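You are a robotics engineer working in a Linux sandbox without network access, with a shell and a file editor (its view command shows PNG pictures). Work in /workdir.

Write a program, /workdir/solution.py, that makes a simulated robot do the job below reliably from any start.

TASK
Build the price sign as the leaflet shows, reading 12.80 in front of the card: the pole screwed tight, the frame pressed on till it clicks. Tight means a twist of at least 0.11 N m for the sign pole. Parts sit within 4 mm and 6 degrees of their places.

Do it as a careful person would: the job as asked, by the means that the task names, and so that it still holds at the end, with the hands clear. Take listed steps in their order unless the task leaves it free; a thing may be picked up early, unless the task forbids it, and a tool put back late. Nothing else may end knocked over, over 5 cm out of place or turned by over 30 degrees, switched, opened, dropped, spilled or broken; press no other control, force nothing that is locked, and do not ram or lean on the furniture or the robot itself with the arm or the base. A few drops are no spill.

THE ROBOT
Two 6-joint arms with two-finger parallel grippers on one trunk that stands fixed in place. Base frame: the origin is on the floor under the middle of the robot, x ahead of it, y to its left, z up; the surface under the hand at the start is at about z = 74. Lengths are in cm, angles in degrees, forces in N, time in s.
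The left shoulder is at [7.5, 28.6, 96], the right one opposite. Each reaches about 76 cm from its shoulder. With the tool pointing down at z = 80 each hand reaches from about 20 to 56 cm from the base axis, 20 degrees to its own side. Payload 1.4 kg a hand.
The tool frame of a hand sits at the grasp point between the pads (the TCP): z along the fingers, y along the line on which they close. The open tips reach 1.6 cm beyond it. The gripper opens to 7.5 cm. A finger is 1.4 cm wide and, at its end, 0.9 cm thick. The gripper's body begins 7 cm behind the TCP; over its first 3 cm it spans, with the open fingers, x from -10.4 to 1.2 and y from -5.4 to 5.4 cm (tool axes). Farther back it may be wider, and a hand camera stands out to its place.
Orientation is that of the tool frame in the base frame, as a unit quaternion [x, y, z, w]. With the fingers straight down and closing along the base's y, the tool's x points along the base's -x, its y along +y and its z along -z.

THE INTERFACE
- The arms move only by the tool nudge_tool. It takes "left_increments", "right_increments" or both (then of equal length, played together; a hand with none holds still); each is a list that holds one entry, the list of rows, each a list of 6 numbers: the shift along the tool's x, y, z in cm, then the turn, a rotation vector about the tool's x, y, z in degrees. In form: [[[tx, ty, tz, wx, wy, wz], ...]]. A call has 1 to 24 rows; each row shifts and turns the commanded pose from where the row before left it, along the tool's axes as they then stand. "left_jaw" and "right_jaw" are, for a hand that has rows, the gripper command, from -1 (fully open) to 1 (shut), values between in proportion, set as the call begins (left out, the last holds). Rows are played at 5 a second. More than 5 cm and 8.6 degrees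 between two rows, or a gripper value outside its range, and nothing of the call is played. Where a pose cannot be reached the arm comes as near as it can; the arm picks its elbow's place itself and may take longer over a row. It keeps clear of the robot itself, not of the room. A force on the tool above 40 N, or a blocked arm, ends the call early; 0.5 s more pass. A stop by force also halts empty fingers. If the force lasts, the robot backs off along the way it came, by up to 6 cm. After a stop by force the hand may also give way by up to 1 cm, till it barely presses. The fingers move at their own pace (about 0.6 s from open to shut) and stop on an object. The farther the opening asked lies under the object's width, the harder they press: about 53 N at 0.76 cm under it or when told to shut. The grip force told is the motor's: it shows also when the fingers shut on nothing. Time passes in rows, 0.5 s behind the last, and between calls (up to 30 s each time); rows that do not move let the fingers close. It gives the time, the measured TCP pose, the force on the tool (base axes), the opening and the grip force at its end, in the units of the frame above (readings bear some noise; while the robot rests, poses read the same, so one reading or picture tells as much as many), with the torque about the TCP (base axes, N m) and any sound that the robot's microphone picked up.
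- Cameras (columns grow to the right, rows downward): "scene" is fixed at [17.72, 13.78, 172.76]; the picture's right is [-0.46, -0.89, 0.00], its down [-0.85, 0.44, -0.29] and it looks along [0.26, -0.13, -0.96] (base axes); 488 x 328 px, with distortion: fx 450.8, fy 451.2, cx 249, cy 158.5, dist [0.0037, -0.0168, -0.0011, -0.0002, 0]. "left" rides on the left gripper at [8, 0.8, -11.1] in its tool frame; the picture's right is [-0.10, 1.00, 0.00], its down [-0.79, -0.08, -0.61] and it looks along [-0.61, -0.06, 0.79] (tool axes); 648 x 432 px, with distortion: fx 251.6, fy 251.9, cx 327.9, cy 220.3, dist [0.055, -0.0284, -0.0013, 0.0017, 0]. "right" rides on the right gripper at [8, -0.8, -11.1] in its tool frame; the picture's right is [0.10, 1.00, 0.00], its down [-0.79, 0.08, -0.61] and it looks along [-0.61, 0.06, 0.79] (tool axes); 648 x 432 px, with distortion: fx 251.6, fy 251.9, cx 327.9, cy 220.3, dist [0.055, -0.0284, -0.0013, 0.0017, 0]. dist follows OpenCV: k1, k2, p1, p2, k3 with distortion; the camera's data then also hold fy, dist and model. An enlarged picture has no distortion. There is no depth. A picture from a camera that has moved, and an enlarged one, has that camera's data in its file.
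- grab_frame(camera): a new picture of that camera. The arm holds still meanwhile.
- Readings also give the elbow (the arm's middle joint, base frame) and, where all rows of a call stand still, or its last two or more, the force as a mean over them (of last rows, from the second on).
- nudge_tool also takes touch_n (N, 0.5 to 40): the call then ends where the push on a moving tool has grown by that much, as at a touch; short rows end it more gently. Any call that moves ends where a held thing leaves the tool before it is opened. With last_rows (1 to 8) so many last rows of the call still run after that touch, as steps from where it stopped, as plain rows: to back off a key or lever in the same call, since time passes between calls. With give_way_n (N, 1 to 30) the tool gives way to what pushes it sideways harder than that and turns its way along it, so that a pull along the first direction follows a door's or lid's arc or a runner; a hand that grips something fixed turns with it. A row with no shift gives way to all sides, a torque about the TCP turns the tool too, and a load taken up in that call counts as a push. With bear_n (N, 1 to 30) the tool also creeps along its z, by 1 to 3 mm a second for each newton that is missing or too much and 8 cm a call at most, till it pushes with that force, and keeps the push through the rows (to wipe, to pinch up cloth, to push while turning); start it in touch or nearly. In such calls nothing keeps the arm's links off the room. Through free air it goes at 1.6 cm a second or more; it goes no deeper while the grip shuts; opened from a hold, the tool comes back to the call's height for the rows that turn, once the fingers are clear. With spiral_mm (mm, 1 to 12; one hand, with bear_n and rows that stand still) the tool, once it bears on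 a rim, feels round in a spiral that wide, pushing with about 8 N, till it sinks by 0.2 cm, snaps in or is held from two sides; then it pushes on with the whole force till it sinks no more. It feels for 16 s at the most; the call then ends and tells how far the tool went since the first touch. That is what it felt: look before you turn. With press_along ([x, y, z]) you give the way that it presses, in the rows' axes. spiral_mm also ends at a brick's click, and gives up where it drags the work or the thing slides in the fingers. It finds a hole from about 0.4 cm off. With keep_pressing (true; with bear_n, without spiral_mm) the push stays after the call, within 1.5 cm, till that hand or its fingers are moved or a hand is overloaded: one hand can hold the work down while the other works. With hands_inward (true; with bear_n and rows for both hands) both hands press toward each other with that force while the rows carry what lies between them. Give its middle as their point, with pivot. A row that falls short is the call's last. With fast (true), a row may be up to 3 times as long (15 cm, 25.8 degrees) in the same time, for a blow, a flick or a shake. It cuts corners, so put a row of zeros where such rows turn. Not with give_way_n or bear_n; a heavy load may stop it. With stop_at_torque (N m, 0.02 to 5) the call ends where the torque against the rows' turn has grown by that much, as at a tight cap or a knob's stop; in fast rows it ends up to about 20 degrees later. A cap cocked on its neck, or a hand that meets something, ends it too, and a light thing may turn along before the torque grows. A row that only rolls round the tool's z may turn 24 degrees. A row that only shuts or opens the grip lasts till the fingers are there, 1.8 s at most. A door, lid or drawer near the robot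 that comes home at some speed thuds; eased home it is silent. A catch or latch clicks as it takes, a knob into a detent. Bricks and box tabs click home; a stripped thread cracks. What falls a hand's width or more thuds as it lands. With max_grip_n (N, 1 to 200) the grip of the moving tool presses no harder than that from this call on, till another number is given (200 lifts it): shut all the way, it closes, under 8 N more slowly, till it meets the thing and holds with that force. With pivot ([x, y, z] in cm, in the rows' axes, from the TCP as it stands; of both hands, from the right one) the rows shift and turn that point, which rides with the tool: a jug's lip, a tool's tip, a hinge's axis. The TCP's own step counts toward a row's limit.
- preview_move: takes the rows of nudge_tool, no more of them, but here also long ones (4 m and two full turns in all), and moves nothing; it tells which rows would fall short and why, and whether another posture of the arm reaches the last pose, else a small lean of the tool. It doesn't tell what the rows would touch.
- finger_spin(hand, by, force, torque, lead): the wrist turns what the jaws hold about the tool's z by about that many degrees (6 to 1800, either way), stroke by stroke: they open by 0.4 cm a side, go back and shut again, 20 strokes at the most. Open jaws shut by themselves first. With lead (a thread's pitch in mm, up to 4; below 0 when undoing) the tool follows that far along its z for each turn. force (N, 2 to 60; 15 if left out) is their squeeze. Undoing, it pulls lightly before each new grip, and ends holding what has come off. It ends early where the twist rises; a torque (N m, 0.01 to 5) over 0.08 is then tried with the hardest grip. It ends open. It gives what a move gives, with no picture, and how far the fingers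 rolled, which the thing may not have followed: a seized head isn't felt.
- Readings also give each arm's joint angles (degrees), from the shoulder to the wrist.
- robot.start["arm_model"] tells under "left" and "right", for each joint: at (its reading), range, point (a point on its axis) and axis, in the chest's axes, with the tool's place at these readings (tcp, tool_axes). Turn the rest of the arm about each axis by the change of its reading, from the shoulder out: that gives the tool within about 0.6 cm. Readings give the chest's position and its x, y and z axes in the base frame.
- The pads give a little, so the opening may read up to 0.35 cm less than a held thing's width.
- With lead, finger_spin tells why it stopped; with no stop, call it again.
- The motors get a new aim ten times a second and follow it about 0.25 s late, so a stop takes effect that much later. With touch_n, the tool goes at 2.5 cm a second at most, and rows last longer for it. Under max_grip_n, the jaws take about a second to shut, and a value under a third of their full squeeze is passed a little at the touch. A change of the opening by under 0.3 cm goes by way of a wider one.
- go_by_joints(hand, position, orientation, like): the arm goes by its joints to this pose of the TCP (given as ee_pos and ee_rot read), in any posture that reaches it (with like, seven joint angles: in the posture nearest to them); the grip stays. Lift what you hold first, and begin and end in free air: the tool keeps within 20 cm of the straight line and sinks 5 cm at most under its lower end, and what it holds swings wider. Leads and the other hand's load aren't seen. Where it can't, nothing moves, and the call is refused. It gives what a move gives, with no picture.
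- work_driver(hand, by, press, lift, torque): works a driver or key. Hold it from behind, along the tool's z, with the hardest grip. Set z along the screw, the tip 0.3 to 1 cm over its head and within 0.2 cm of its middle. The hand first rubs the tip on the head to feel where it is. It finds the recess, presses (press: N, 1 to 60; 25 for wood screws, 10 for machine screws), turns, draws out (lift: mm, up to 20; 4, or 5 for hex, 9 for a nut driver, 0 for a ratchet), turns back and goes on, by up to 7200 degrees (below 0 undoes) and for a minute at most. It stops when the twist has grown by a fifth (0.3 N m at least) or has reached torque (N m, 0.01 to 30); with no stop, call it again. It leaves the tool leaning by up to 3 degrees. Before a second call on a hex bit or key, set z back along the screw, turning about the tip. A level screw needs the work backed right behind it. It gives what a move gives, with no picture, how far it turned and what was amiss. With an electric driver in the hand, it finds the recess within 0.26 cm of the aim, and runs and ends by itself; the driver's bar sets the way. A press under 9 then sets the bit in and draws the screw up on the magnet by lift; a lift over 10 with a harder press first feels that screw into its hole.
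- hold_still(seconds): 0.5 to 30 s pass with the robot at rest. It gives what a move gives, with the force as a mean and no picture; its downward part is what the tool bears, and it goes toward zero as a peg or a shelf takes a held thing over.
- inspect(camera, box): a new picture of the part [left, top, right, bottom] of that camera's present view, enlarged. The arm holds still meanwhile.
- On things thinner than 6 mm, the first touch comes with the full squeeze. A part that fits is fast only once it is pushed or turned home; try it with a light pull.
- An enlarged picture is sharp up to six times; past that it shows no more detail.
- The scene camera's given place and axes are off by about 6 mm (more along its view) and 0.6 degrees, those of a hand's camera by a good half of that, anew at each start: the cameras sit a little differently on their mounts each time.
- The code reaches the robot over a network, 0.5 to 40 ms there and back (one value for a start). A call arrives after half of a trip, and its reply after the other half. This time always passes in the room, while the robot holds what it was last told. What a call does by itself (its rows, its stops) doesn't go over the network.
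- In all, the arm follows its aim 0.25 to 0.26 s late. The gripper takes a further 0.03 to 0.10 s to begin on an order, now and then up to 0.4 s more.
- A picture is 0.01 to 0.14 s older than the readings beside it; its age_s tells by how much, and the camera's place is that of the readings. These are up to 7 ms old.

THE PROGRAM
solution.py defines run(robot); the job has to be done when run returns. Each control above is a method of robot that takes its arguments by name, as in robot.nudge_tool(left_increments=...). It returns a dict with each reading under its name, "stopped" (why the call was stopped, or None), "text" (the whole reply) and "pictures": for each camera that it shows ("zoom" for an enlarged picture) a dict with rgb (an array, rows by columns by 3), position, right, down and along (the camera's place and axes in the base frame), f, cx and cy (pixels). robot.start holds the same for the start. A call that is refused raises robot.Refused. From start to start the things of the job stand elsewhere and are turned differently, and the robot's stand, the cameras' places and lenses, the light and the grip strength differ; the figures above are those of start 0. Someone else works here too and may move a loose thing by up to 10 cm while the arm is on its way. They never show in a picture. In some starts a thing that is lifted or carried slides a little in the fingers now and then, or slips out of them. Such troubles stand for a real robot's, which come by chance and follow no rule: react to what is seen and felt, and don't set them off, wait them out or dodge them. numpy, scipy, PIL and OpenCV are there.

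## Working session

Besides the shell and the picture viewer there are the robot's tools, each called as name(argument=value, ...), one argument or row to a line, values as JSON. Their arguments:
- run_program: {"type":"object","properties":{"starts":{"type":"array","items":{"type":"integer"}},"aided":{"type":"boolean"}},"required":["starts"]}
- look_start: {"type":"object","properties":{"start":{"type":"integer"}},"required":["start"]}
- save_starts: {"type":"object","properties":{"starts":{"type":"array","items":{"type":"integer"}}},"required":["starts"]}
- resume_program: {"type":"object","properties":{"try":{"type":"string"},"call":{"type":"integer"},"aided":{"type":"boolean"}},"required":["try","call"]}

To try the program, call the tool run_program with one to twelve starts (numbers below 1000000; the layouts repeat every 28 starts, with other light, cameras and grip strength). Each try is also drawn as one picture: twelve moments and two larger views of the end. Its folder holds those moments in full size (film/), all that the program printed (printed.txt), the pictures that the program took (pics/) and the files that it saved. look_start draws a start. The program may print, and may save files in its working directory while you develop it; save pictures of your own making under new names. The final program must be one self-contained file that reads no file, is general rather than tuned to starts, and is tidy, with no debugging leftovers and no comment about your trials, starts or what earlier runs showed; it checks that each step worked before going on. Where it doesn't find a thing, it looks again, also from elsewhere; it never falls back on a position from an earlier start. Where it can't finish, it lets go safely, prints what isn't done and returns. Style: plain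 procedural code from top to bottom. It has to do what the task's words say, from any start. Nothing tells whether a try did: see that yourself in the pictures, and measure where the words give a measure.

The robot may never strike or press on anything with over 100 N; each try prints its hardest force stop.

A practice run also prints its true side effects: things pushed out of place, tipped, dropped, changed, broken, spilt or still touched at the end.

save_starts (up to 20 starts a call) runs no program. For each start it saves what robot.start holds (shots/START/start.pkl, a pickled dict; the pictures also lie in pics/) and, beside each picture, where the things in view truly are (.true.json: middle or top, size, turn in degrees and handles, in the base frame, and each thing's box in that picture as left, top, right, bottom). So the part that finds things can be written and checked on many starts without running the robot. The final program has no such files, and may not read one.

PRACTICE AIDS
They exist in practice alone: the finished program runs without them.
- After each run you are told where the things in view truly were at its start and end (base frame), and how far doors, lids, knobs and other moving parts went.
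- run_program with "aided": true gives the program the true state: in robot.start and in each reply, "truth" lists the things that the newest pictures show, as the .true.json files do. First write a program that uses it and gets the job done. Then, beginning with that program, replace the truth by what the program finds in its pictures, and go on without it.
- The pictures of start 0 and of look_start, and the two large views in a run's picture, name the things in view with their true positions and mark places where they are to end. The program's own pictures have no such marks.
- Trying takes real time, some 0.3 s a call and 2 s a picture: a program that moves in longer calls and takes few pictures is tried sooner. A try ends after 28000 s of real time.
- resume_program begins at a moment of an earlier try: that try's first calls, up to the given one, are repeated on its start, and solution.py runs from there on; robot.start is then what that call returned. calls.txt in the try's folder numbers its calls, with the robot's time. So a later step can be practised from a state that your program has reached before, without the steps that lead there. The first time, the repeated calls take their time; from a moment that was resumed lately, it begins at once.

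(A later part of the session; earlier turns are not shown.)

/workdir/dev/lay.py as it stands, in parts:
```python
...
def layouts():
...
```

```bash
cd /workdir && cat src/c_fit.py src/d_arm.py dev/base0.py dev/dbg.py dev/lay.py dev/t1.py
```

```text
# ---------------------------------------------------------------- fitting shapes to pictures

def make_view(picture):
    """A picture without distortion, with its camera's pose as read."""
    rgb = np.ascontiguousarray(picture["rgb"])
    f, cx, cy = picture["f"], picture["cx"], picture["cy"]
    if picture.get("dist") is not None:
        given = np.array([[f, 0, cx], [0, picture["fy"], cy], [0, 0, 1]])
        wanted = np.array([[f, 0, cx], [0, f, cy], [0, 0, 1]])
        maps = cv2.initUndistortRectifyMap(given, np.array(picture["dist"], float), None, wanted,
                                           rgb.shape[1::-1], cv2.CV_32FC1)
        rgb = cv2.remap(rgb, *maps, cv2.INTER_LINEAR, borderMode=cv2.BORDER_REPLICATE)
    u, _, v = np.linalg.svd(np.c_[picture["right"], picture["down"], picture["along"]])
    tones = cv2.GaussianBlur(np.log(rgb.astype(np.float32) + 16), (0, 0), 0.8)
    return {"rgb": rgb, "tones": tones, "f": f, "centre": np.array([cx, cy], float),
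            "size": np.array(rgb.shape[1::-1]), "read": pose(picture["position"], u @ v), "blocks": []}


def project(view, points):
    """Pixels of points given in the camera's frame."""
    return points[..., :2] / np.maximum(points[..., 2:], 0.5) * view["f"] + view["centre"]


def pixels_at(image, uv):
    uv = uv.astype(np.float32)
    return cv2.remap(image, uv[..., 0], uv[..., 1], cv2.INTER_LINEAR, borderMode=cv2.BORDER_REPLICATE)


def edges_in_view(view, shapes, poses, used):
    """For each used shape, its edge samples that nothing hides. Poses are in the camera's frame."""
    found = []
    for k in used:
        T = poses[k]
        rows = shown_edges(shapes[k], inv(T)[:3, 3])
        points = apply(T, rows[:, :3])
        uv = project(view, points)
        keep = (points[:, 2] > 3) & (uv > 4).all(1) & (uv < view["size"] - 5).all(1)
        for j, (shape, U) in enumerate(list(zip(shapes, poses)) + view["blocks"]):
            back = inv(U)
            for solid in shape["solids"]:
                if keep.any():
                    keep[keep] = ~hidden(apply(back, points[keep]), back[:3, 3], solid,
                                         0.03 if j == k else shape.get("slack", -0.02))
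        rows, points, uv = rows[keep], points[keep], uv[keep]
        along = (project(view, points + 0.01 * rows[:, 3:6] @ T[:3, :3].T) - uv) * 100
        pace = np.linalg.norm(along, axis=1)
        normal = along[:, ::-1] * [1, -1] / np.maximum(pace, 1e-9)[:, None]
        out = project(view, points + 0.01 * rows[:, 6:9] @ T[:3, :3].T) - uv
        sign = rows[:, 9] * np.sign((out * normal).sum(1))
        weight = rows[:, 10] * np.clip(pace * points[:, 2] / view["f"], 0, 1)
        keep = weight > 0.12
        found.append({"part": k, "points": rows[keep, :3], "uv": uv[keep], "normal": normal[keep],
                      "sign": sign[keep], "weight": weight[keep]})
    return found


def edge_profiles(view, uv, normal, sign, reach):
    """Edge strength (0 to 1) across each sample, thinned to its peaks, and the peaks' exact places."""
    s = np.arange(-reach - 2, reach + 3, dtype=float)
    line = uv[:, None, :] + s[None, :, None] * normal[:, None, :]
    along = normal[:, None, ::-1] * [1, -1]
    tones = sum(pixels_at(view["tones"], line + t * along) for t in (-2.4, -1.2, 0, 1.2, 2.4)) / 5
    slope = (tones[:, 2:] - tones[:, :-2]) / 2
    size = np.sqrt((slope ** 2).mean(2))
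    size = np.where(slope.mean(2) * sign[:, None] < 0, 0.2 * size, size)
    left, mid, right = size[:, :-2], size[:, 1:-1], size[:, 2:]
    peak = (mid >= left) & (mid > right)
    place = s[2:-2] + np.where(peak, 0.5 * (left - right) / np.minimum(left - 2 * mid + right, -1e-9), 0)
    strength = mid ** 2 / (mid ** 2 + 0.022 ** 2) * (0.7 + 0.3 * np.minimum(mid / 0.2, 1))
    return np.where(peak, strength, 0.0), place


def fit(views, shapes, place, spread, used=None, start=None, reach=(30, 8, 5), draws=1500):
    """Adjusts numbers x (0 is the expectation, spread their uncertainty) till the shapes' edges lie on the
    pictures' edges. place(x) lists, for each view, the shapes' poses in that camera's frame.
    Gives x, its remaining uncertainty, and for each shape the share of its edges that were found."""
    spread = np.asarray(spread, float)
    used = list(range(len(shapes))) if used is None else used
    z = np.zeros(len(spread)) if start is None else np.asarray(start, float) / spread
    random = np.random.default_rng(0)
    result = {"x": z * spread, "cov": np.diag(spread ** 2), "match": np.zeros(len(shapes)),
              "count": np.zeros(len(shapes)), "score": 0.0}
    for stage, far in enumerate(reach):
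        now = place(z * spread)
        tried = [place((z + 1e-3 * e) * spread) for e in np.eye(len(z))]
        J, G, S, W, K = [], [], [], [], []
        for v, view in enumerate(views):
            for e in edges_in_view(view, shapes, now[v], used):
                if len(e["uv"]):
                    k = e["part"]
                    J.append(np.stack([((project(view, apply(t[v][k], e["points"])) - e["uv"])
                                        * e["normal"]).sum(1) * 1e3 for t in tried], axis=1))
                    g, s = edge_profiles(view, e["uv"], e["normal"], e["sign"], far)
                    G.append(g), S.append(s), W.append(e["weight"]), K.append(np.full(len(g), k))
        if not J:
            return result
        J, G, S, W, K = map(np.concatenate, (J, G, S, W, K))
        best = np.argsort(-G, axis=1)[:, :max(3, far // 3)]
        g, s = np.take_along_axis(G, best, 1), np.take_along_axis(S, best, 1)
        seeds = [np.zeros(len(z))]
        wide = max(1.2, far / 9)
        if stage == 0 and draws:
            soft = np.minimum(gaussian_filter1d(G, wide, axis=1) * wide * 2.5, 1)
            soft[:, [0, -1]] = 0
            some = random.permutation(len(J))[:400]
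            steps = random.normal(size=(draws, len(z))) * random.uniform(0.2, 1, size=(draws, 1))
            at = np.clip(np.rint(steps @ J[some].T + far), 0, 2 * far).astype(int)
            seeds += list(steps[np.argsort(-(soft[some, at] @ W[some]))[:8]])
        top = -np.inf
        for step in seeds:
            for sigma in np.r_[np.geomspace(1.5 * wide, 1.0, 8), 1.0, 1.0]:
                miss = s - (J @ step)[:, None]
                like = g * np.exp(-0.5 * (miss / sigma) ** 2)
                total = like.sum(1)
                trust = W * total / (total + 0.15) / sigma ** 2 * 0.25
                H = (J * trust[:, None]).T @ J + np.eye(len(z))
                step = step + np.linalg.solve(H, J.T @ (trust * (like * miss).sum(1) / (total + 1e-9)) - z - step)
            hit = (g * np.exp(-0.5 * ((s - (J @ step)[:, None]) / 1.5) ** 2)).max(1)
            worth = hit @ W - 1.0 * (z + step) @ (z + step)
            if worth > top:
                top, chosen, hits, information = worth, step, hit, H
        z = z + chosen
        count = np.bincount(K, W, len(shapes))
        result = {"x": z * spread, "cov": np.linalg.inv(information) * np.outer(spread, spread), "count": count,
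                  "match": np.bincount(K, W * hits, len(shapes)) / np.maximum(count, 1e-6),
                  "score": float(hits @ W / W.sum())}
    return result


# ---------------------------------------------------------------- the arms' geometry

JOINTS = [0, 1, 3, 4, 5, 6]


def make_chain(model, chest):
    """The six joints of an arm in the base frame."""
    axes = np.array(model["axis"], float)[JOINTS] @ chest[:3, :3].T
    u, _, v = np.linalg.svd(np.array(model["tool_axes"], float).T)
    return {"axes": axes / np.linalg.norm(axes, axis=1)[:, None],
            "points": apply(chest, np.array(model["point"])[JOINTS]),
            "at": np.array(model["at"], float)[JOINTS], "range": np.array(model["range"], float)[JOINTS],
            "tool": chest @ pose(model["tcp"], u @ v)}


def forward(chain, q):
    """The tool's pose at joint angles q, with a point on each joint's axis and each axis."""
    turns = turn(chain["axes"] * (q - chain["at"])[:, None])
    R, t = np.eye(3), np.zeros(3)
    points, axes = np.zeros((6, 3)), np.zeros((6, 3))
    for i in range(6):
        p = chain["points"][i]
        points[i], axes[i] = R @ p + t, R @ chain["axes"][i]
        R = R @ turns[i]
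        t = points[i] - R @ p
    return pose(t, R) @ chain["tool"], points, axes


def jacobian(T, points, axes):
    """Shift (cm) and turn (degrees) of the tool for each degree of each joint."""
    return np.vstack([np.radians(np.cross(axes, T[:3, 3] - points)).T, axes.T])


def solve(chain, T, q, steps=40):
    """Joint angles within range that bring the tool nearest to T, and what is left (cm and degrees)."""
    scale = np.r_[1, 1, 1, 0.3, 0.3, 0.3]
    low, high = chain["range"].T
    q = np.clip(q, low, high)
    for _ in range(steps):
        now, points, axes = forward(chain, q)
        miss = between(now, T) * scale
        if norm(miss) < 0.003:
            break
        J = jacobian(now, points, axes) * scale[:, None]
        step = np.linalg.solve(J.T @ J + 2e-4 * np.eye(6), J.T @ miss)
        q = np.clip(q + step * min(1, 25 / np.abs(step).max()), low, high)
    return q, norm(between(forward(chain, q)[0], T) * scale)

import numpy as np, cv2, pickle, time
from scipy.spatial.transform import Rotation as Rot
np.set_printoptions(precision=2,suppress=True,linewidth=170)
def pose(r,h):
    T=np.eye(4); T[:3,:3]=Rot.from_quat(r[h+'_ee_rot']).as_matrix(); T[:3,3]=r[h+'_ee_pos']; return T
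def mk(p,yaw=0,pitch=0,side=0):
    T=np.eye(4); T[:3,3]=p
    T[:3,:3]=(Rot.from_euler('z',yaw,degrees=True)*Rot.from_euler('x',side,degrees=True)*Rot.from_euler('y',-pitch,degrees=True)).as_matrix()@np.diag([-1.,1,-1]); return T
def diff(A,B):
    return np.r_[B[:3,3]-A[:3,3],np.degrees(Rot.from_matrix(B[:3,:3]@A[:3,:3].T).as_rotvec())]
LOG=[]
class Arm:
    def __init__(s,robot,h):
        s.robot=robot; s.h=h; s.r=robot.start; s.cmd=pose(s.r,h)
    def rows(s,T,step=3.,turn=6.,n=None):
        d=diff(s.cmd,T); n=n or max(1,int(np.ceil(max(np.linalg.norm(d[:3])/step,np.linalg.norm(d[3:])/turn))))
        out=[]; P=s.cmd
        for i in range(1,n+1):
            Q=np.eye(4); Q[:3,3]=s.cmd[:3,3]+d[:3]*i/n; Q[:3,:3]=Rot.from_rotvec(np.radians(d[3:])*i/n).as_matrix()@s.cmd[:3,:3]
            D=np.linalg.inv(P)@Q; out.append(np.r_[D[:3,3],np.degrees(Rot.from_matrix(D[:3,:3]).as_rotvec())].tolist()); P=Q
        return out
    def go(s,T,jaw=None,step=3.,turn=6.,n=None,tag='',**kw):
        rows=s.rows(T,step,turn,n)
        for k in range(0,len(rows),24):
            a={s.h+'_increments':[rows[k:k+24]]}
            if jaw is not None: a[s.h+'_jaw']=jaw
            s.r=s.robot.nudge_tool(**a,**kw)
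        s.cmd=T.copy(); s.show(tag); return s.r
    def show(s,tag=''):
        r=s.r; h=s.h
        if tag: print(tag,h[0],'t%.1f'%r['clock'],'cmd',s.cmd[:3,3],'err',diff(s.cmd,pose(r,h)),'F',r[h+'_force'],'gap',r[h+'_finger_gap'],r[h+'_grip_force'],r['stopped'] or '',list(r.get('pictures',{})) or '')
        LOG.append((tag,h,s.cmd.copy(),{k:v for k,v in r.items() if k!='pictures'}))
    def now(s): return pose(s.r,s.h)
def shift(T,v):
    T=T.copy(); T[:3,3]+=v; return T
def truth(r,name):
    for t in r.get('truth',[]) if isinstance(r.get('truth'),list) else []:
        if t['name']==name: return t
def camT(p):
    T=np.eye(4); M=np.c_[p['right'],p['down'],p['along']]; u,_,v=np.linalg.svd(M); T[:3,:3]=u@v; T[:3,3]=p['position']; return T
def mount(robot,h):
    return np.linalg.inv(pose(robot.start,h))@camT(robot.start['pictures'][h])
def pix(p,T,X):
    q=(np.asarray(X,float)-T[:3,3])@T[:3,:3]; x=q[:2]/q[2]; r2=x@x; k=p['dist']
    x=x*(1+k[0]*r2+k[1]*r2*r2); return x*p['f']+[p['cx'],p['cy']],q[2]
PICS=[]
def snap(robot,cam,arm,X=None,half=None,tag='',aspect=1.5):
    p0=robot.start['pictures'][cam]; H,W=p0['rgb'].shape[:2]
    if X is None:
        r=robot.grab_frame(camera=cam); p=r['pictures'][cam]
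    else:
        T=camT(p0) if cam=='scene' else arm.now()@mount(robot,cam)
        u,z=pix(p0,T,X); s=max(p0['f']*half/z,W/12/aspect)
        b=[int(max(0,u[0]-s*aspect)),int(max(0,u[1]-s)),int(min(W,u[0]+s*aspect)),int(min(H,u[1]+s))]
        try: r=robot.inspect(camera=cam,box=b)
        except robot.Refused as e: print('refused',b,e); return
        p=r['pictures']['zoom']
    PICS.append(dict(p,tag=tag,cam=cam,read={k:v for k,v in arm.r.items() if k!='pictures'} if arm else None,truth=r.get('truth')))
    return p
def dump():
    pickle.dump((LOG,PICS),open('log.pkl','wb'))
def overlay(view, shapes, poses, used=None, scale=1, gamma=0.7):
    im=(255*(view['rgb']/255.)**gamma).astype('u1')[:,:,::-1]
    im=cv2.resize(im,None,fx=scale,fy=scale,interpolation=cv2.INTER_CUBIC)
    cols=[(0,255,0),(0,0,255),(255,0,255),(255,128,0),(0,200,255)]
    for e in edges_in_view(view,shapes,poses,range(len(shapes)) if used is None else used):
        for u in e['uv']:
            cv2.circle(im,tuple(np.rint(((u+.5)*scale-.5)*8).astype(int).tolist()),7,cols[e['part']%5],-1,cv2.LINE_AA,3)
    return im
def sheet(path, ims, cols=2, W=None):
    if W: ims=[cv2.resize(i,None,fx=min(W/i.shape[1],W*0.675/i.shape[0]),fy=min(W/i.shape[1],W*0.675/i.shape[0]),interpolation=cv2.INTER_AREA) for i in ims]
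    h=max(i.shape[0] for i in ims); w=max(i.shape[1] for i in ims)
    ims=[np.pad(i,((0,h-i.shape[0]),(0,w-i.shape[1]),(0,0))) for i in ims]
    while len(ims)%cols: ims.append(np.zeros_like(ims[0]))
    cv2.imwrite(path,np.vstack([np.hstack(ims[i:i+cols]) for i in range(0,len(ims),cols)]))
import json,glob,pickle,numpy as np
def layouts():
    out={}
    for s in sorted(int(x.split('/')[3]) for x in glob.glob('/workdir/shots/*/start.pkl')):
        th={}
        for c in ['scene','left','right']:
            for t in json.load(open(f'/workdir/shots/{s}/pics/000_{c}.true.json'))['things']: th[t['name']]=t
        d={}
        a,b=np.array(th['number eight tile']['centre']),np.array(th['number one tile']['centre']); yaw=th['number one tile']['yaw']
        Y=np.array([-np.sin(np.radians(yaw)),np.cos(np.radians(yaw)),0]); X=np.array([Y[1],-Y[0],0])
        c=(a+b)/2+1.3*X; d['holder']=(c[0],c[1],74,yaw)
        t=th['rice wine card']; d['card']=(*t['centre'][:2],74,t['yaw'])
        t=th['sign pole']; d['pole']=(*t['centre'][:2],75.2,t['yaw']); a=np.radians(t['yaw']); d['board']=(t['centre'][0]-5*np.sin(a),t['centre'][1]+5*np.cos(a),74,t['yaw'])
        d['frame']=th['number frame']
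        if 'sign foot' in th: f=th['sign foot']['centre'][:2]
        elif 'chalk box' in th: f=np.array(th['chalk box']['centre'][:2])+[10.5,74]
        else: f={12:(38.1,.5),27:(48.1,10.5)}[s]
        d['foot']=(f[0],f[1],74,-90); out[s]=d
    return out
import pickle,time
for f in ['src/a_geom.py','src/b_model.py','src/c_fit.py','dev/dbg.py']: exec(open(f).read())
np.set_printoptions(precision=2,suppress=True,linewidth=170)
LOG,P=pickle.load(open('runs/006_start0/log.pkl','rb'))
foot=new_shape(); add_cylinder(foot,6,0,1.4,-1); add_cylinder(foot,1.6,1.4,2.0,0,floor=False); add_cylinder(foot,.4,2.0,3.1,0,.15,top=False,floor=False); add_ring(foot,.3,3.2,1,-1,-1,.1)
frame=new_shape(); add_box(frame,(-8.8,-1.5,2.6),(8.8,1.5,4.9),-1); add_box(frame,(-.62,-.95,4.9),(.62,-.45,6.1),0,floor=False); add_cylinder(frame,1.3,0,2.6,-1,top=False)
for x in (-6.55,-2.65,2.65,6.55): add_opening(frame,x,-.7,4.9,3.58,.78)
add_opening(frame,0,.93,4.9,16.6,.47)
pole=new_shape(); add_cylinder(pole,1.08,0,9.2,0); add_cylinder(pole,.5,9.2,10.4,0,.15,top=False,floor=False); add_ring(pole,.33,10.5,1,-1,-1,.1)
board=new_shape(); add_box(board,(-6,-8.5,0),(6,8.5,1.2))
holder=new_shape(); add_box(holder,(-10.5,-5.2,0),(10.5,5.2,2))
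for x,y in [(-7.8,-3.6),(-2.6,-3.6),(2.6,-3.6),(7.8,-3.6),(-5.2,3.6),(0,3.6),(5.2,3.6)]: add_box(holder,(x-1.7,y-.3,2),(x+1.7,y+.3,6.7),1,floor=False)
ch=new_shape(); add_box(ch,(-9.25,-2.5,0),(9.25,2.5,2.5)); add_box(ch,(-8.2,-.15,2.5),(8.2,.15,12.5),0)
shapes=[foot,frame,pole,board,holder,ch]
W=[stand(43.1,5.5,74,-90),stand(50.5,27.6,74,111),stand(35.7,26.3,75.2,-87),stand(40.7,26.6,74,-87),stand(37.7,-14.2,74,-94),stand(48.9,-16.7,74,-94)]
if __name__=='__main__':
  ims=[]
  for i in [0,1,4,6,9,12,19,21]:
    p=P[i]; v=make_view(p); h=p['cam']; rd=p['read']
    tool=pose(rd[h+'_ee_pos'],Rotation.from_quat(rd[h+'_ee_rot']).as_matrix()); M=inv(tool)@v['read']
    place=lambda x:[[inv(nudged(tool,x)@M)@T for T in W]]
    t=time.time(); r=fit([v],shapes,place,[.6,.6,.6,3,3,3],reach=(30,12,6,4),draws=4000)
    print(i,h,rd[h+'_joint angles'],r['x'],r['match'],'%.2f'%(time.time()-t))
    ims.append(overlay(v,shapes,place(r['x'])[0]))
  sheet('dev/a.png',ims,2)
```

View /workdir/start0/pics/000_scene.png

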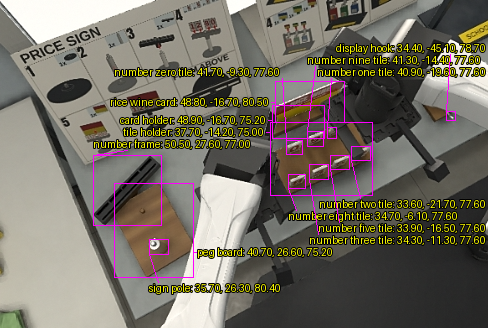

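```bash
cd /workdir && python3 dev/t1.py && python3 -c "
import sys; sys.path.insert(0,'dev')
from lay import *
for s,d in layouts().items():
    f=d['frame']
    print(s,'foot',np.round(d['foot'][:2],1),'hold',np.round(d['holder'],1)[[0,1,3]],'card',np.round(d['card'],1)[[0,1,3]],'pole',np.round(d['pole'],1)[[0,1,3]],'frame',f['centre'],f['yaw'],f.get('tilt'),f['size'])
"
```

```text
0 left [30.4, 28.0, 0.0, 76.1, 75.9, 89.9, 30.2] [ 0.12  0.68 -0.08 -0.78  3.17 -0.2 ] [0.72 0.5  0.66 0.72 0.73 0.76] 0.64
1 left [31.8, 45.1, 0.0, 73.4, 61.6, 89.8, 31.7] [ 0.07  1.1  -0.01 -1.03  2.7  -0.22] [0.62 0.49 0.54 0.59 0.72 0.7 ] 0.31
4 left [38.9, 27.6, 0.0, 110.4, 18.3, 107.9, 35.1] [ 0.63  1.35  0.64 -1.97  2.59  0.71] [0.56 0.53 0.   0.48 0.73 0.7 ] 0.25
6 left [6.1, 18.2, 0.0, 99.7, 62.5, 90.4, 6.0] [ 0.39  0.01 -0.27  0.74  2.75  0.02] [0.65 0.67 0.68 0.71 0.74 0.69] 0.27
9 left [1.8, 53.2, 0.0, 44.1, 83.4, 90.0, 21.6] [ 0.6   0.11 -0.4   0.36  2.07 -0.02] [0.66 0.78 0.   0.6  0.   0.  ] 0.17
12 left [-1.7, 37.2, 0.0, 78.7, 64.9, 89.9, 109.3] [ 0.    0.37 -0.42 -2.26  1.91  0.49] [0.   0.84 0.51 0.66 0.   0.  ] 0.16
19 right [24.8, 24.3, 0.0, 88.5, 66.8, 89.7, 24.9] [ 0.06 -0.12 -0.83  1.27 -1.42 -1.62] [0.67 0.67 0.   0.58 0.75 0.61] 0.31
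21 right [42.2, 29.9, 0.0, 91.7, 58.5, 89.9, -47.5] [ 0.56 -0.02 -0.86  0.98  0.44 -1.72] [0.41 0.18 0.18 0.37 0.76 0.77] 0.28
0 foot [43.1  5.5] hold [ 37.7 -14.1 -94. ] card [ 48.8 -16.7 -94. ] pole [ 35.7  26.3 -87. ] frame [50.5, 27.6, 77.0] 111.0 0 [17.6, 3.0, 6.1]
1 foot [33.1  5.5] hold [  27.7  -14.8 -106. ] card [ 43.  -22.3 -86. ] pole [ 22.3  21.7 -75. ] frame [36.2, 27.2, 77.0] 140.0 0 [17.6, 3.0, 6.1]
2 foot [38.1 10.5] hold [ 34.1 -15.1 -75. ] card [ 50.9  -8.3 -87. ] pole [ 29.3  27.3 -78. ] frame [43.3, 29.9, 76.6] 135.0 80 [17.6, 3.0, 6.1]
3 foot [48.1 10.5] hold [  42.   -12.1 -120. ] card [  57.7  -16.8 -100. ] pole [ 44.4  27.7 -91. ] frame [57.0, 27.4, 78.2] -127.0 0 [17.6, 3.0, 6.1]
4 foot [38.1 10.5] hold [ 38.2 -15.  -84. ] card [ 48.9 -14.2 -89. ] pole [ 30.4  31.8 -96. ] frame [39.8, 30.8, 78.2] -96.0 0 [17.6, 3.0, 6.1]
6 foot [53.1  5.5] hold [ 50.1 -13.3 -94. ] card [ 62.7 -12.8 -84. ] pole [  41.8   24.7 -103. ] frame [57.4, 20.4, 76.4] -170.0 88 [17.6, 3.0, 6.1]
7 foot [48.1  0.5] hold [  45.5  -25.  -109. ] card [ 60.4 -15.7 -85. ] pole [ 38.7  18.4 -92. ] frame [51.2, 17.9, 78.2] -10.0 0 [17.6, 3.0, 6.1]
8 foot [38.1 -4.5] hold [ 36.  -25.1 -98. ] card [ 49.  -26.6 -94. ] pole [  33.8   16.9 -112. ] frame [45.3, 10.6, 78.2] -43.0 0 [17.6, 3.0, 6.1]
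9 foot [38.1 10.5] hold [ 35.5 -12.3 -96. ] card [ 47.1  -8.2 -93. ] pole [  36.4   31.8 -104. ] frame [45.6, 29.4, 78.2] -104.0 0 [17.6, 3.0, 6.1]
10 foot [33.1  0.5] hold [ 33. -23. -83.] card [ 43.6 -25.6 -89. ] pole [  33.2   21.1 -112. ] frame [42.0, 17.5, 78.2] -112.0 0 [17.6, 3.0, 6.1]
11 foot [38.1 10.5] hold [ 33.   -8.7 -66. ] card [ 47.8 -16.4 -86. ] pole [ 37.6  26.9 -85. ] frame [50.3, 28.7, 78.2] -96.0 0 [17.6, 3.0, 6.1]
12 foot [38.1  0.5] hold [ 29.3 -23.1 -88. ] card [  47.2  -21.4 -106. ] pole [  40.3   24.  -123. ] frame [53.3, 14.5, 77.0] 80.0 0 [17.6, 3.0, 6.1]
13 foot [43.1 10.5] hold [ 40.5  -9.3 -98. ] card [ 54.2  -2.1 -97. ] pole [ 40.2  28.2 -76. ] frame [58.0, 34.2, 75.5] -84.0 90 [17.6, 3.0, 6.1]
14 foot [43.1 10.5] hold [  41.5  -13.2 -100. ] card [ 52.9 -13.9 -89. ] pole [ 35.7  34.8 -98. ] frame [51.2, 31.0, 77.0] 57.0 0 [17.6, 3.0, 6.1]
15 foot [53.1 10.5] hold [ 47.9 -10.3 -83. ] card [  61.6  -10.  -108. ] pole [ 44.8  28.7 -92. ] frame [54.3, 28.4, 78.2] -92.0 0 [17.6, 3.0, 6.1]
16 foot [43.1 15.5] hold [  36.4   -6.3 -113. ] card [ 55.   -1.2 -90. ] pole [ 39.9  35.8 -71. ] frame [48.9, 38.9, 78.2] -71.0 0 [17.6, 3.0, 6.1]
17 foot [33.1  0.5] hold [  29.5  -22.8 -100. ] card [ 43.3 -26.2 -82. ] pole [ 23.7  19.9 -76. ] frame [34.5, 23.7, 78.2] 151.0 0 [17.6, 3.0, 6.1]
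18 foot [53.1 15.5] hold [ 44.9  -4.7 -91. ] card [  61.1  -11.7 -108. ] pole [  51.2   36.8 -119. ] frame [59.5, 32.1, 78.2] -119.0 0 [17.6, 3.0, 6.1]
19 foot [38.1  5.5] hold [ 32.5 -18.  -78. ] card [ 50.1  -8.4 -89. ] pole [ 30.3  25.5 -95. ] frame [45.7, 26.1, 77.0] -26.0 0 [17.6, 3.0, 6.1]
20 foot [48.1  5.5] hold [ 43.8 -19.1 -84. ] card [ 54.3 -12.7 -91. ] pole [  44.   27. -122.] frame [52.1, 22.0, 78.2] -122.0 0 [17.6, 3.0, 6.1]
21 foot [33.1  0.5] hold [ 26.6 -19.8 -95. ] card [  42.9  -20.4 -102. ] pole [ 22.2  17.4 -90. ] frame [31.7, 17.4, 78.2] -90.0 0 [17.6, 3.0, 6.1]
22 foot [38.1  0.5] hold [  32.8  -22.8 -103. ] card [  46.8  -21.9 -106. ] pole [  33.4   18.2 -100. ] frame [47.5, 14.4, 76.5] 115.0 81 [17.6, 3.0, 6.1]
23 foot [48.1  5.5] hold [  44.5  -15.6 -113. ] card [ 57.5 -22.2 -89. ] pole [ 44.5  22.9 -69. ] frame [53.3, 26.3, 78.2] -69.0 0 [17.6, 3.0, 6.1]
24 foot [33.1  5.5] hold [ 27.5 -16.2 -85. ] card [ 41.6 -16.5 -97. ] pole [ 21.8  24.  -88. ] frame [33.6, 25.8, 78.2] -52.0 0 [17.6, 3.0, 6.1]
25 foot [38.1  0.5] hold [ 29.6 -20.8 -86. ] card [ 48.3 -20.5 -88. ] pole [ 29.8  24.1 -96. ] frame [49.3, 21.7, 75.5] -101.0 90 [17.6, 3.0, 6.1]
26 foot [48.1 -4.5] hold [ 48.1 -30.4 -88. ] card [ 60.5 -22.4 -87. ] pole [ 50.4  13.6 -88. ] frame [59.9, 14.0, 78.2] -88.0 0 [17.6, 3.0, 6.1]
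27 foot [48.1 10.5] hold [ 38.2  -9.5 -92. ] card [ 55.1 -15.7 -96. ] pole [  46.2   33.2 -121. ] frame [53.6, 26.7, 78.2] 29.0 0 [17.6, 3.0, 6.1]
33 foot [33.1  5.5] hold [ 29.4 -13.2 -94. ] card [  42.5  -12.9 -103. ] pole [  24.4   28.2 -124. ] frame [32.2, 22.7, 78.2] -125.0 0 [17.6, 3.0, 6.1]
```

View /workdir/dev/a.png

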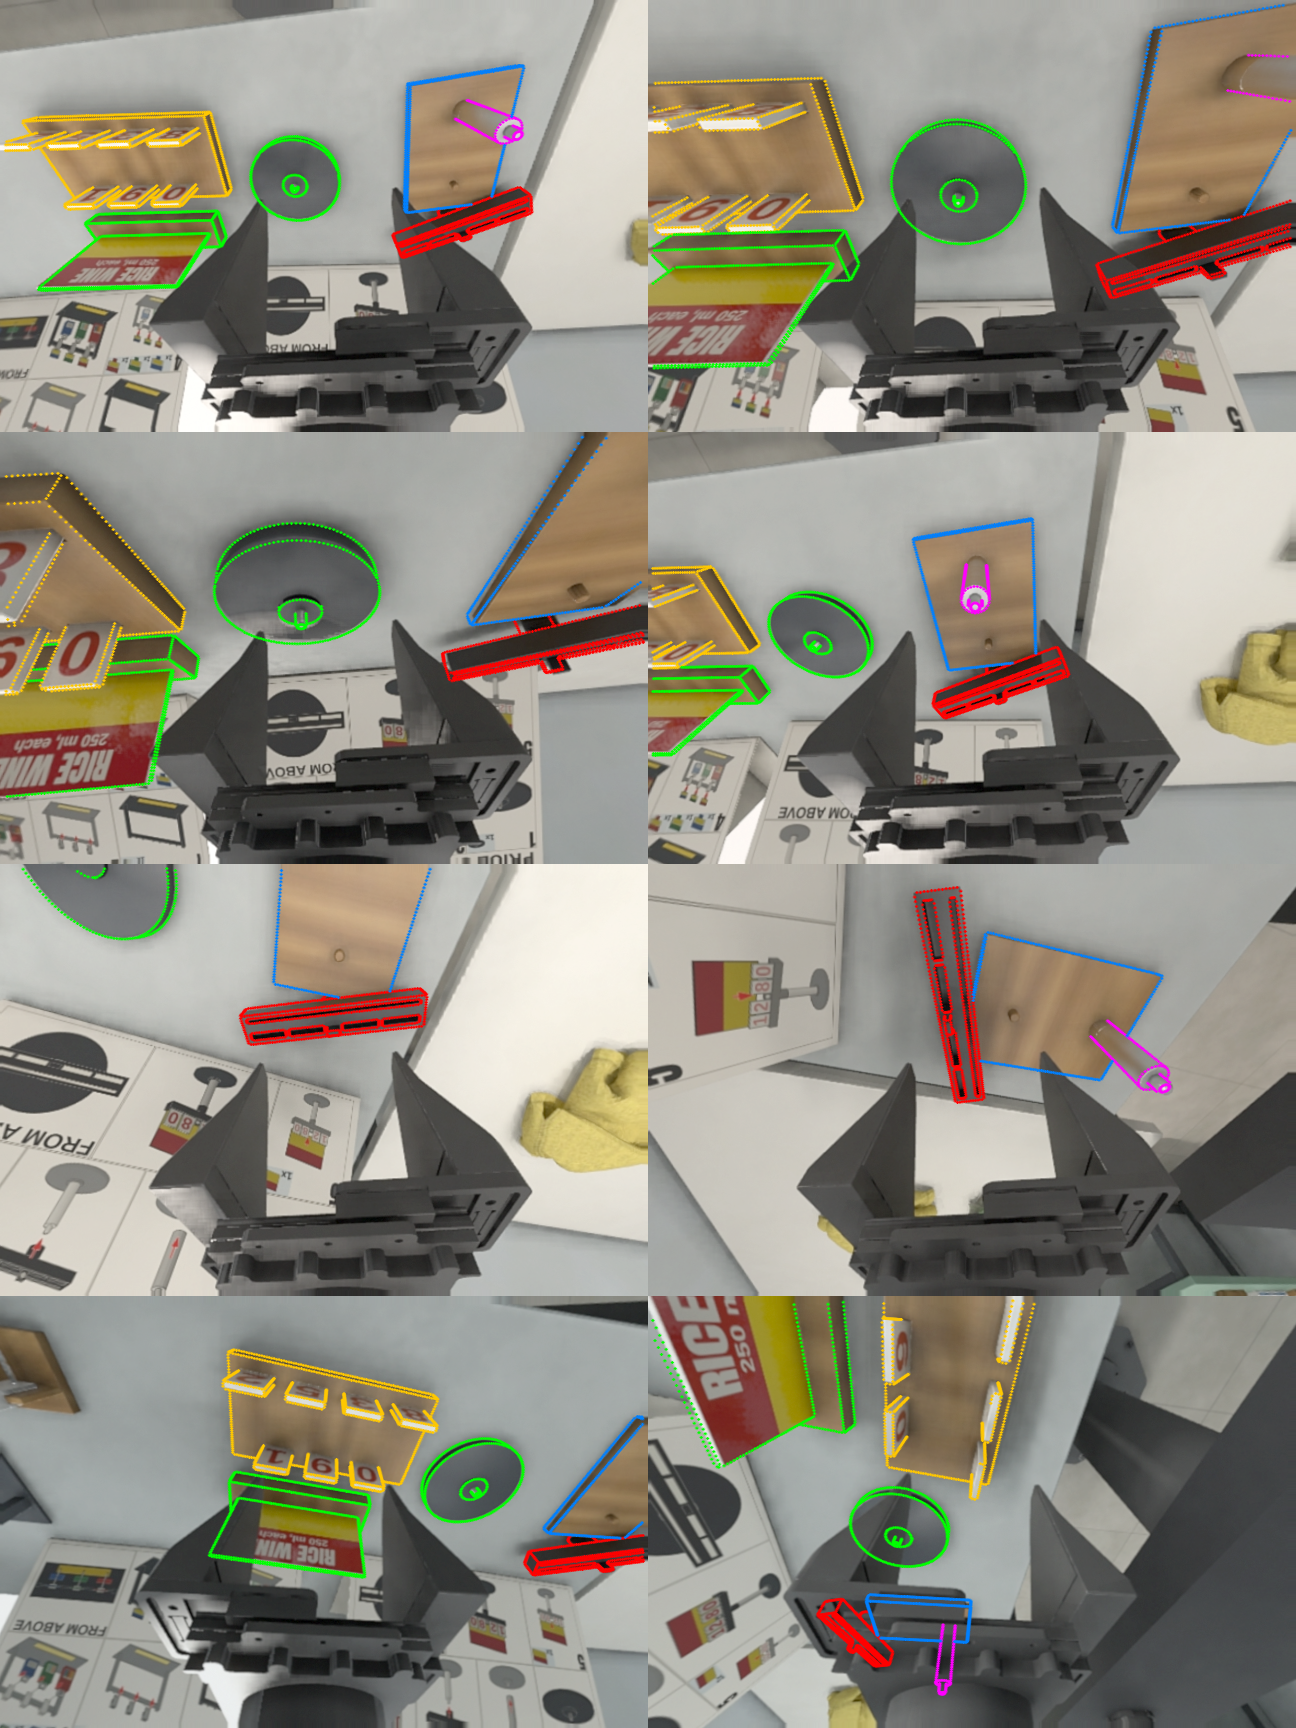

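```bash
cd /workdir && python3 -c "
import pickle
LOG,P=pickle.load(open('runs/006_start0/log.pkl','rb'))
for i,p in enumerate(P): print(i,p['cam'],p['tag'],p['rgb'].shape,round(p['f']))
"; cat shots/0/pics/000_left.true.json | head -c 3000
```

```text
0 left full (432, 648, 3) 252
1 left full (432, 648, 3) 252
2 left foot (436, 648, 3) 690
3 left foot (436, 648, 3) 1512
4 left full (432, 648, 3) 252
5 left foot (436, 648, 3) 1514
6 left full (432, 648, 3) 252
7 left pole (436, 648, 3) 776
8 left pole (436, 648, 3) 1514
9 left full (432, 648, 3) 252
10 left frame (436, 648, 3) 755
11 left frame (436, 648, 3) 1517
12 left full (432, 648, 3) 252
13 left frame (436, 648, 3) 668
14 left frame (436, 648, 3) 1516
15 scene scene (327, 488, 3) 2244
16 scene scene (327, 488, 3) 2717
17 scene scene (327, 488, 3) 1804
18 scene scene (327, 488, 3) 2037
19 right full (432, 648, 3) 252
20 right tiles (436, 648, 3) 725
21 right full (432, 648, 3) 252
22 right tiles (436, 648, 3) 1204
23 right full (432, 648, 3) 252
24 right full (432, 648, 3) 252
{"time_s": 0.0, "things": [{"name": "number one tile", "centre": [40.9, -19.6, 77.6], "size": [3.4, 0.6, 6.2], "yaw": -94.0, "tilt": 0, "foot_top_z": [74.5, 80.7], "box": [147, 219, 184, 240]}, {"name": "number two tile", "centre": [33.6, -21.7, 77.6], "size": [3.4, 0.6, 6.2], "yaw": -94.0, "tilt": 0, "foot_top_z": [74.5, 80.7], "box": [105, 180, 150, 200]}, {"name": "number eight tile", "centre": [34.7, -6.1, 77.6], "size": [3.4, 0.6, 6.2], "yaw": -94.0, "tilt": 0, "foot_top_z": [74.5, 80.7], "box": [219, 178, 252, 197]}, {"name": "number zero tile", "centre": [41.7, -9.3, 77.6], "size": [3.4, 0.6, 6.2], "yaw": -94.0, "tilt": 0, "foot_top_z": [74.5, 80.7], "box": [214, 217, 244, 238]}, {"name": "rice wine card", "centre": [48.8, -16.7, 80.5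], "size": [16.4, 0.3, 12.0], "yaw": -94.0, "tilt": 1, "foot_top_z": [74.5, 86.5], "box": [126, 254, 210, 302]}, {"name": "sign pole", "centre": [35.7, 26.3, 80.4], "size": [2.2, 2.2, 10.5], "yaw": -87.0, "tilt": 0, "foot_top_z": [75.2, 85.7], "box": [444, 156, 492, 200]}, {"name": "number frame", "centre": [50.5, 27.6, 77.0], "size": [17.6, 3.0, 6.1], "yaw": 111.0, "tilt": 0, "foot_top_z": [74.0, 80.1], "box": [398, 219, 508, 258]}, {"name": "number five tile", "centre": [33.9, -16.5, 77.6], "size": [3.4, 0.6, 6.2], "yaw": -94.0, "tilt": 0, "foot_top_z": [74.5, 80.7], "box": [143, 179, 185, 199]}, {"name": "number three tile", "centre": [34.3, -11.3, 77.6], "size": [3.4, 0.6, 6.2], "yaw": -94.0, "tilt": 0, "foot_top_z": [74.5, 80.7], "box": [182, 179, 219, 198]}, {"name": "number nine tile", "centre": [41.3, -14.4, 77.6], "size": [3.4, 0.6, 6.2], "yaw": -94.0, "tilt": 0, "foot_top_z": [74.5, 80.7], "box": [181, 218, 214, 239]}, {"name": "tile holder", "centre": [37.7, -14.2, 75.0], "size": [21.0, 10.4, 2.0], "yaw": -94.0, "tilt": 0, "foot_top_z": [74.0, 76.0], "box": [116, 164, 270, 229]}, {"name": "sign foot", "centre": [43.1, 5.5, 75.6], "size": [12.0, 12.0, 3.2], "yaw": -90.0, "tilt": 0, "foot_top_z": [74.0, 77.2], "box": [287, 182, 355, 242]}, {"name": "card holder", "centre": [48.9, -16.7, 75.2], "size": [18.5, 5.0, 2.5], "yaw": -94.0, "tilt": 0, "foot_top_z": [74.0, 76.5], "box": [150, 237, 228, 260]}, {"name": "peg board", "centre": [40.7, 26.6, 75.2], "size": [12.0, 17.0, 2.4], "yaw": -87.0, "tilt": 0, "foot_top_z": [74.0, 76.4], "box": [408, 131, 500, 232]}, {"name": "display hook", "centre": [34.4, -45.1, 78.7], "size": [2.6, 7.8, 5.1], "yaw": -90.0, "tilt": 1, "foot_top_z": [76.1, 81.3], "box": [-22, 182, 21, 241]}, {"name": "display hook", "centre": [34.4, -50.5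, 78.7], "size": [2.6, 7.8, 5.1], "yaw": -90.0, "tilt": 1, "foot_top_z": [76.1, 81.3], "box": [-44, 186, -5, 244]}]}
```

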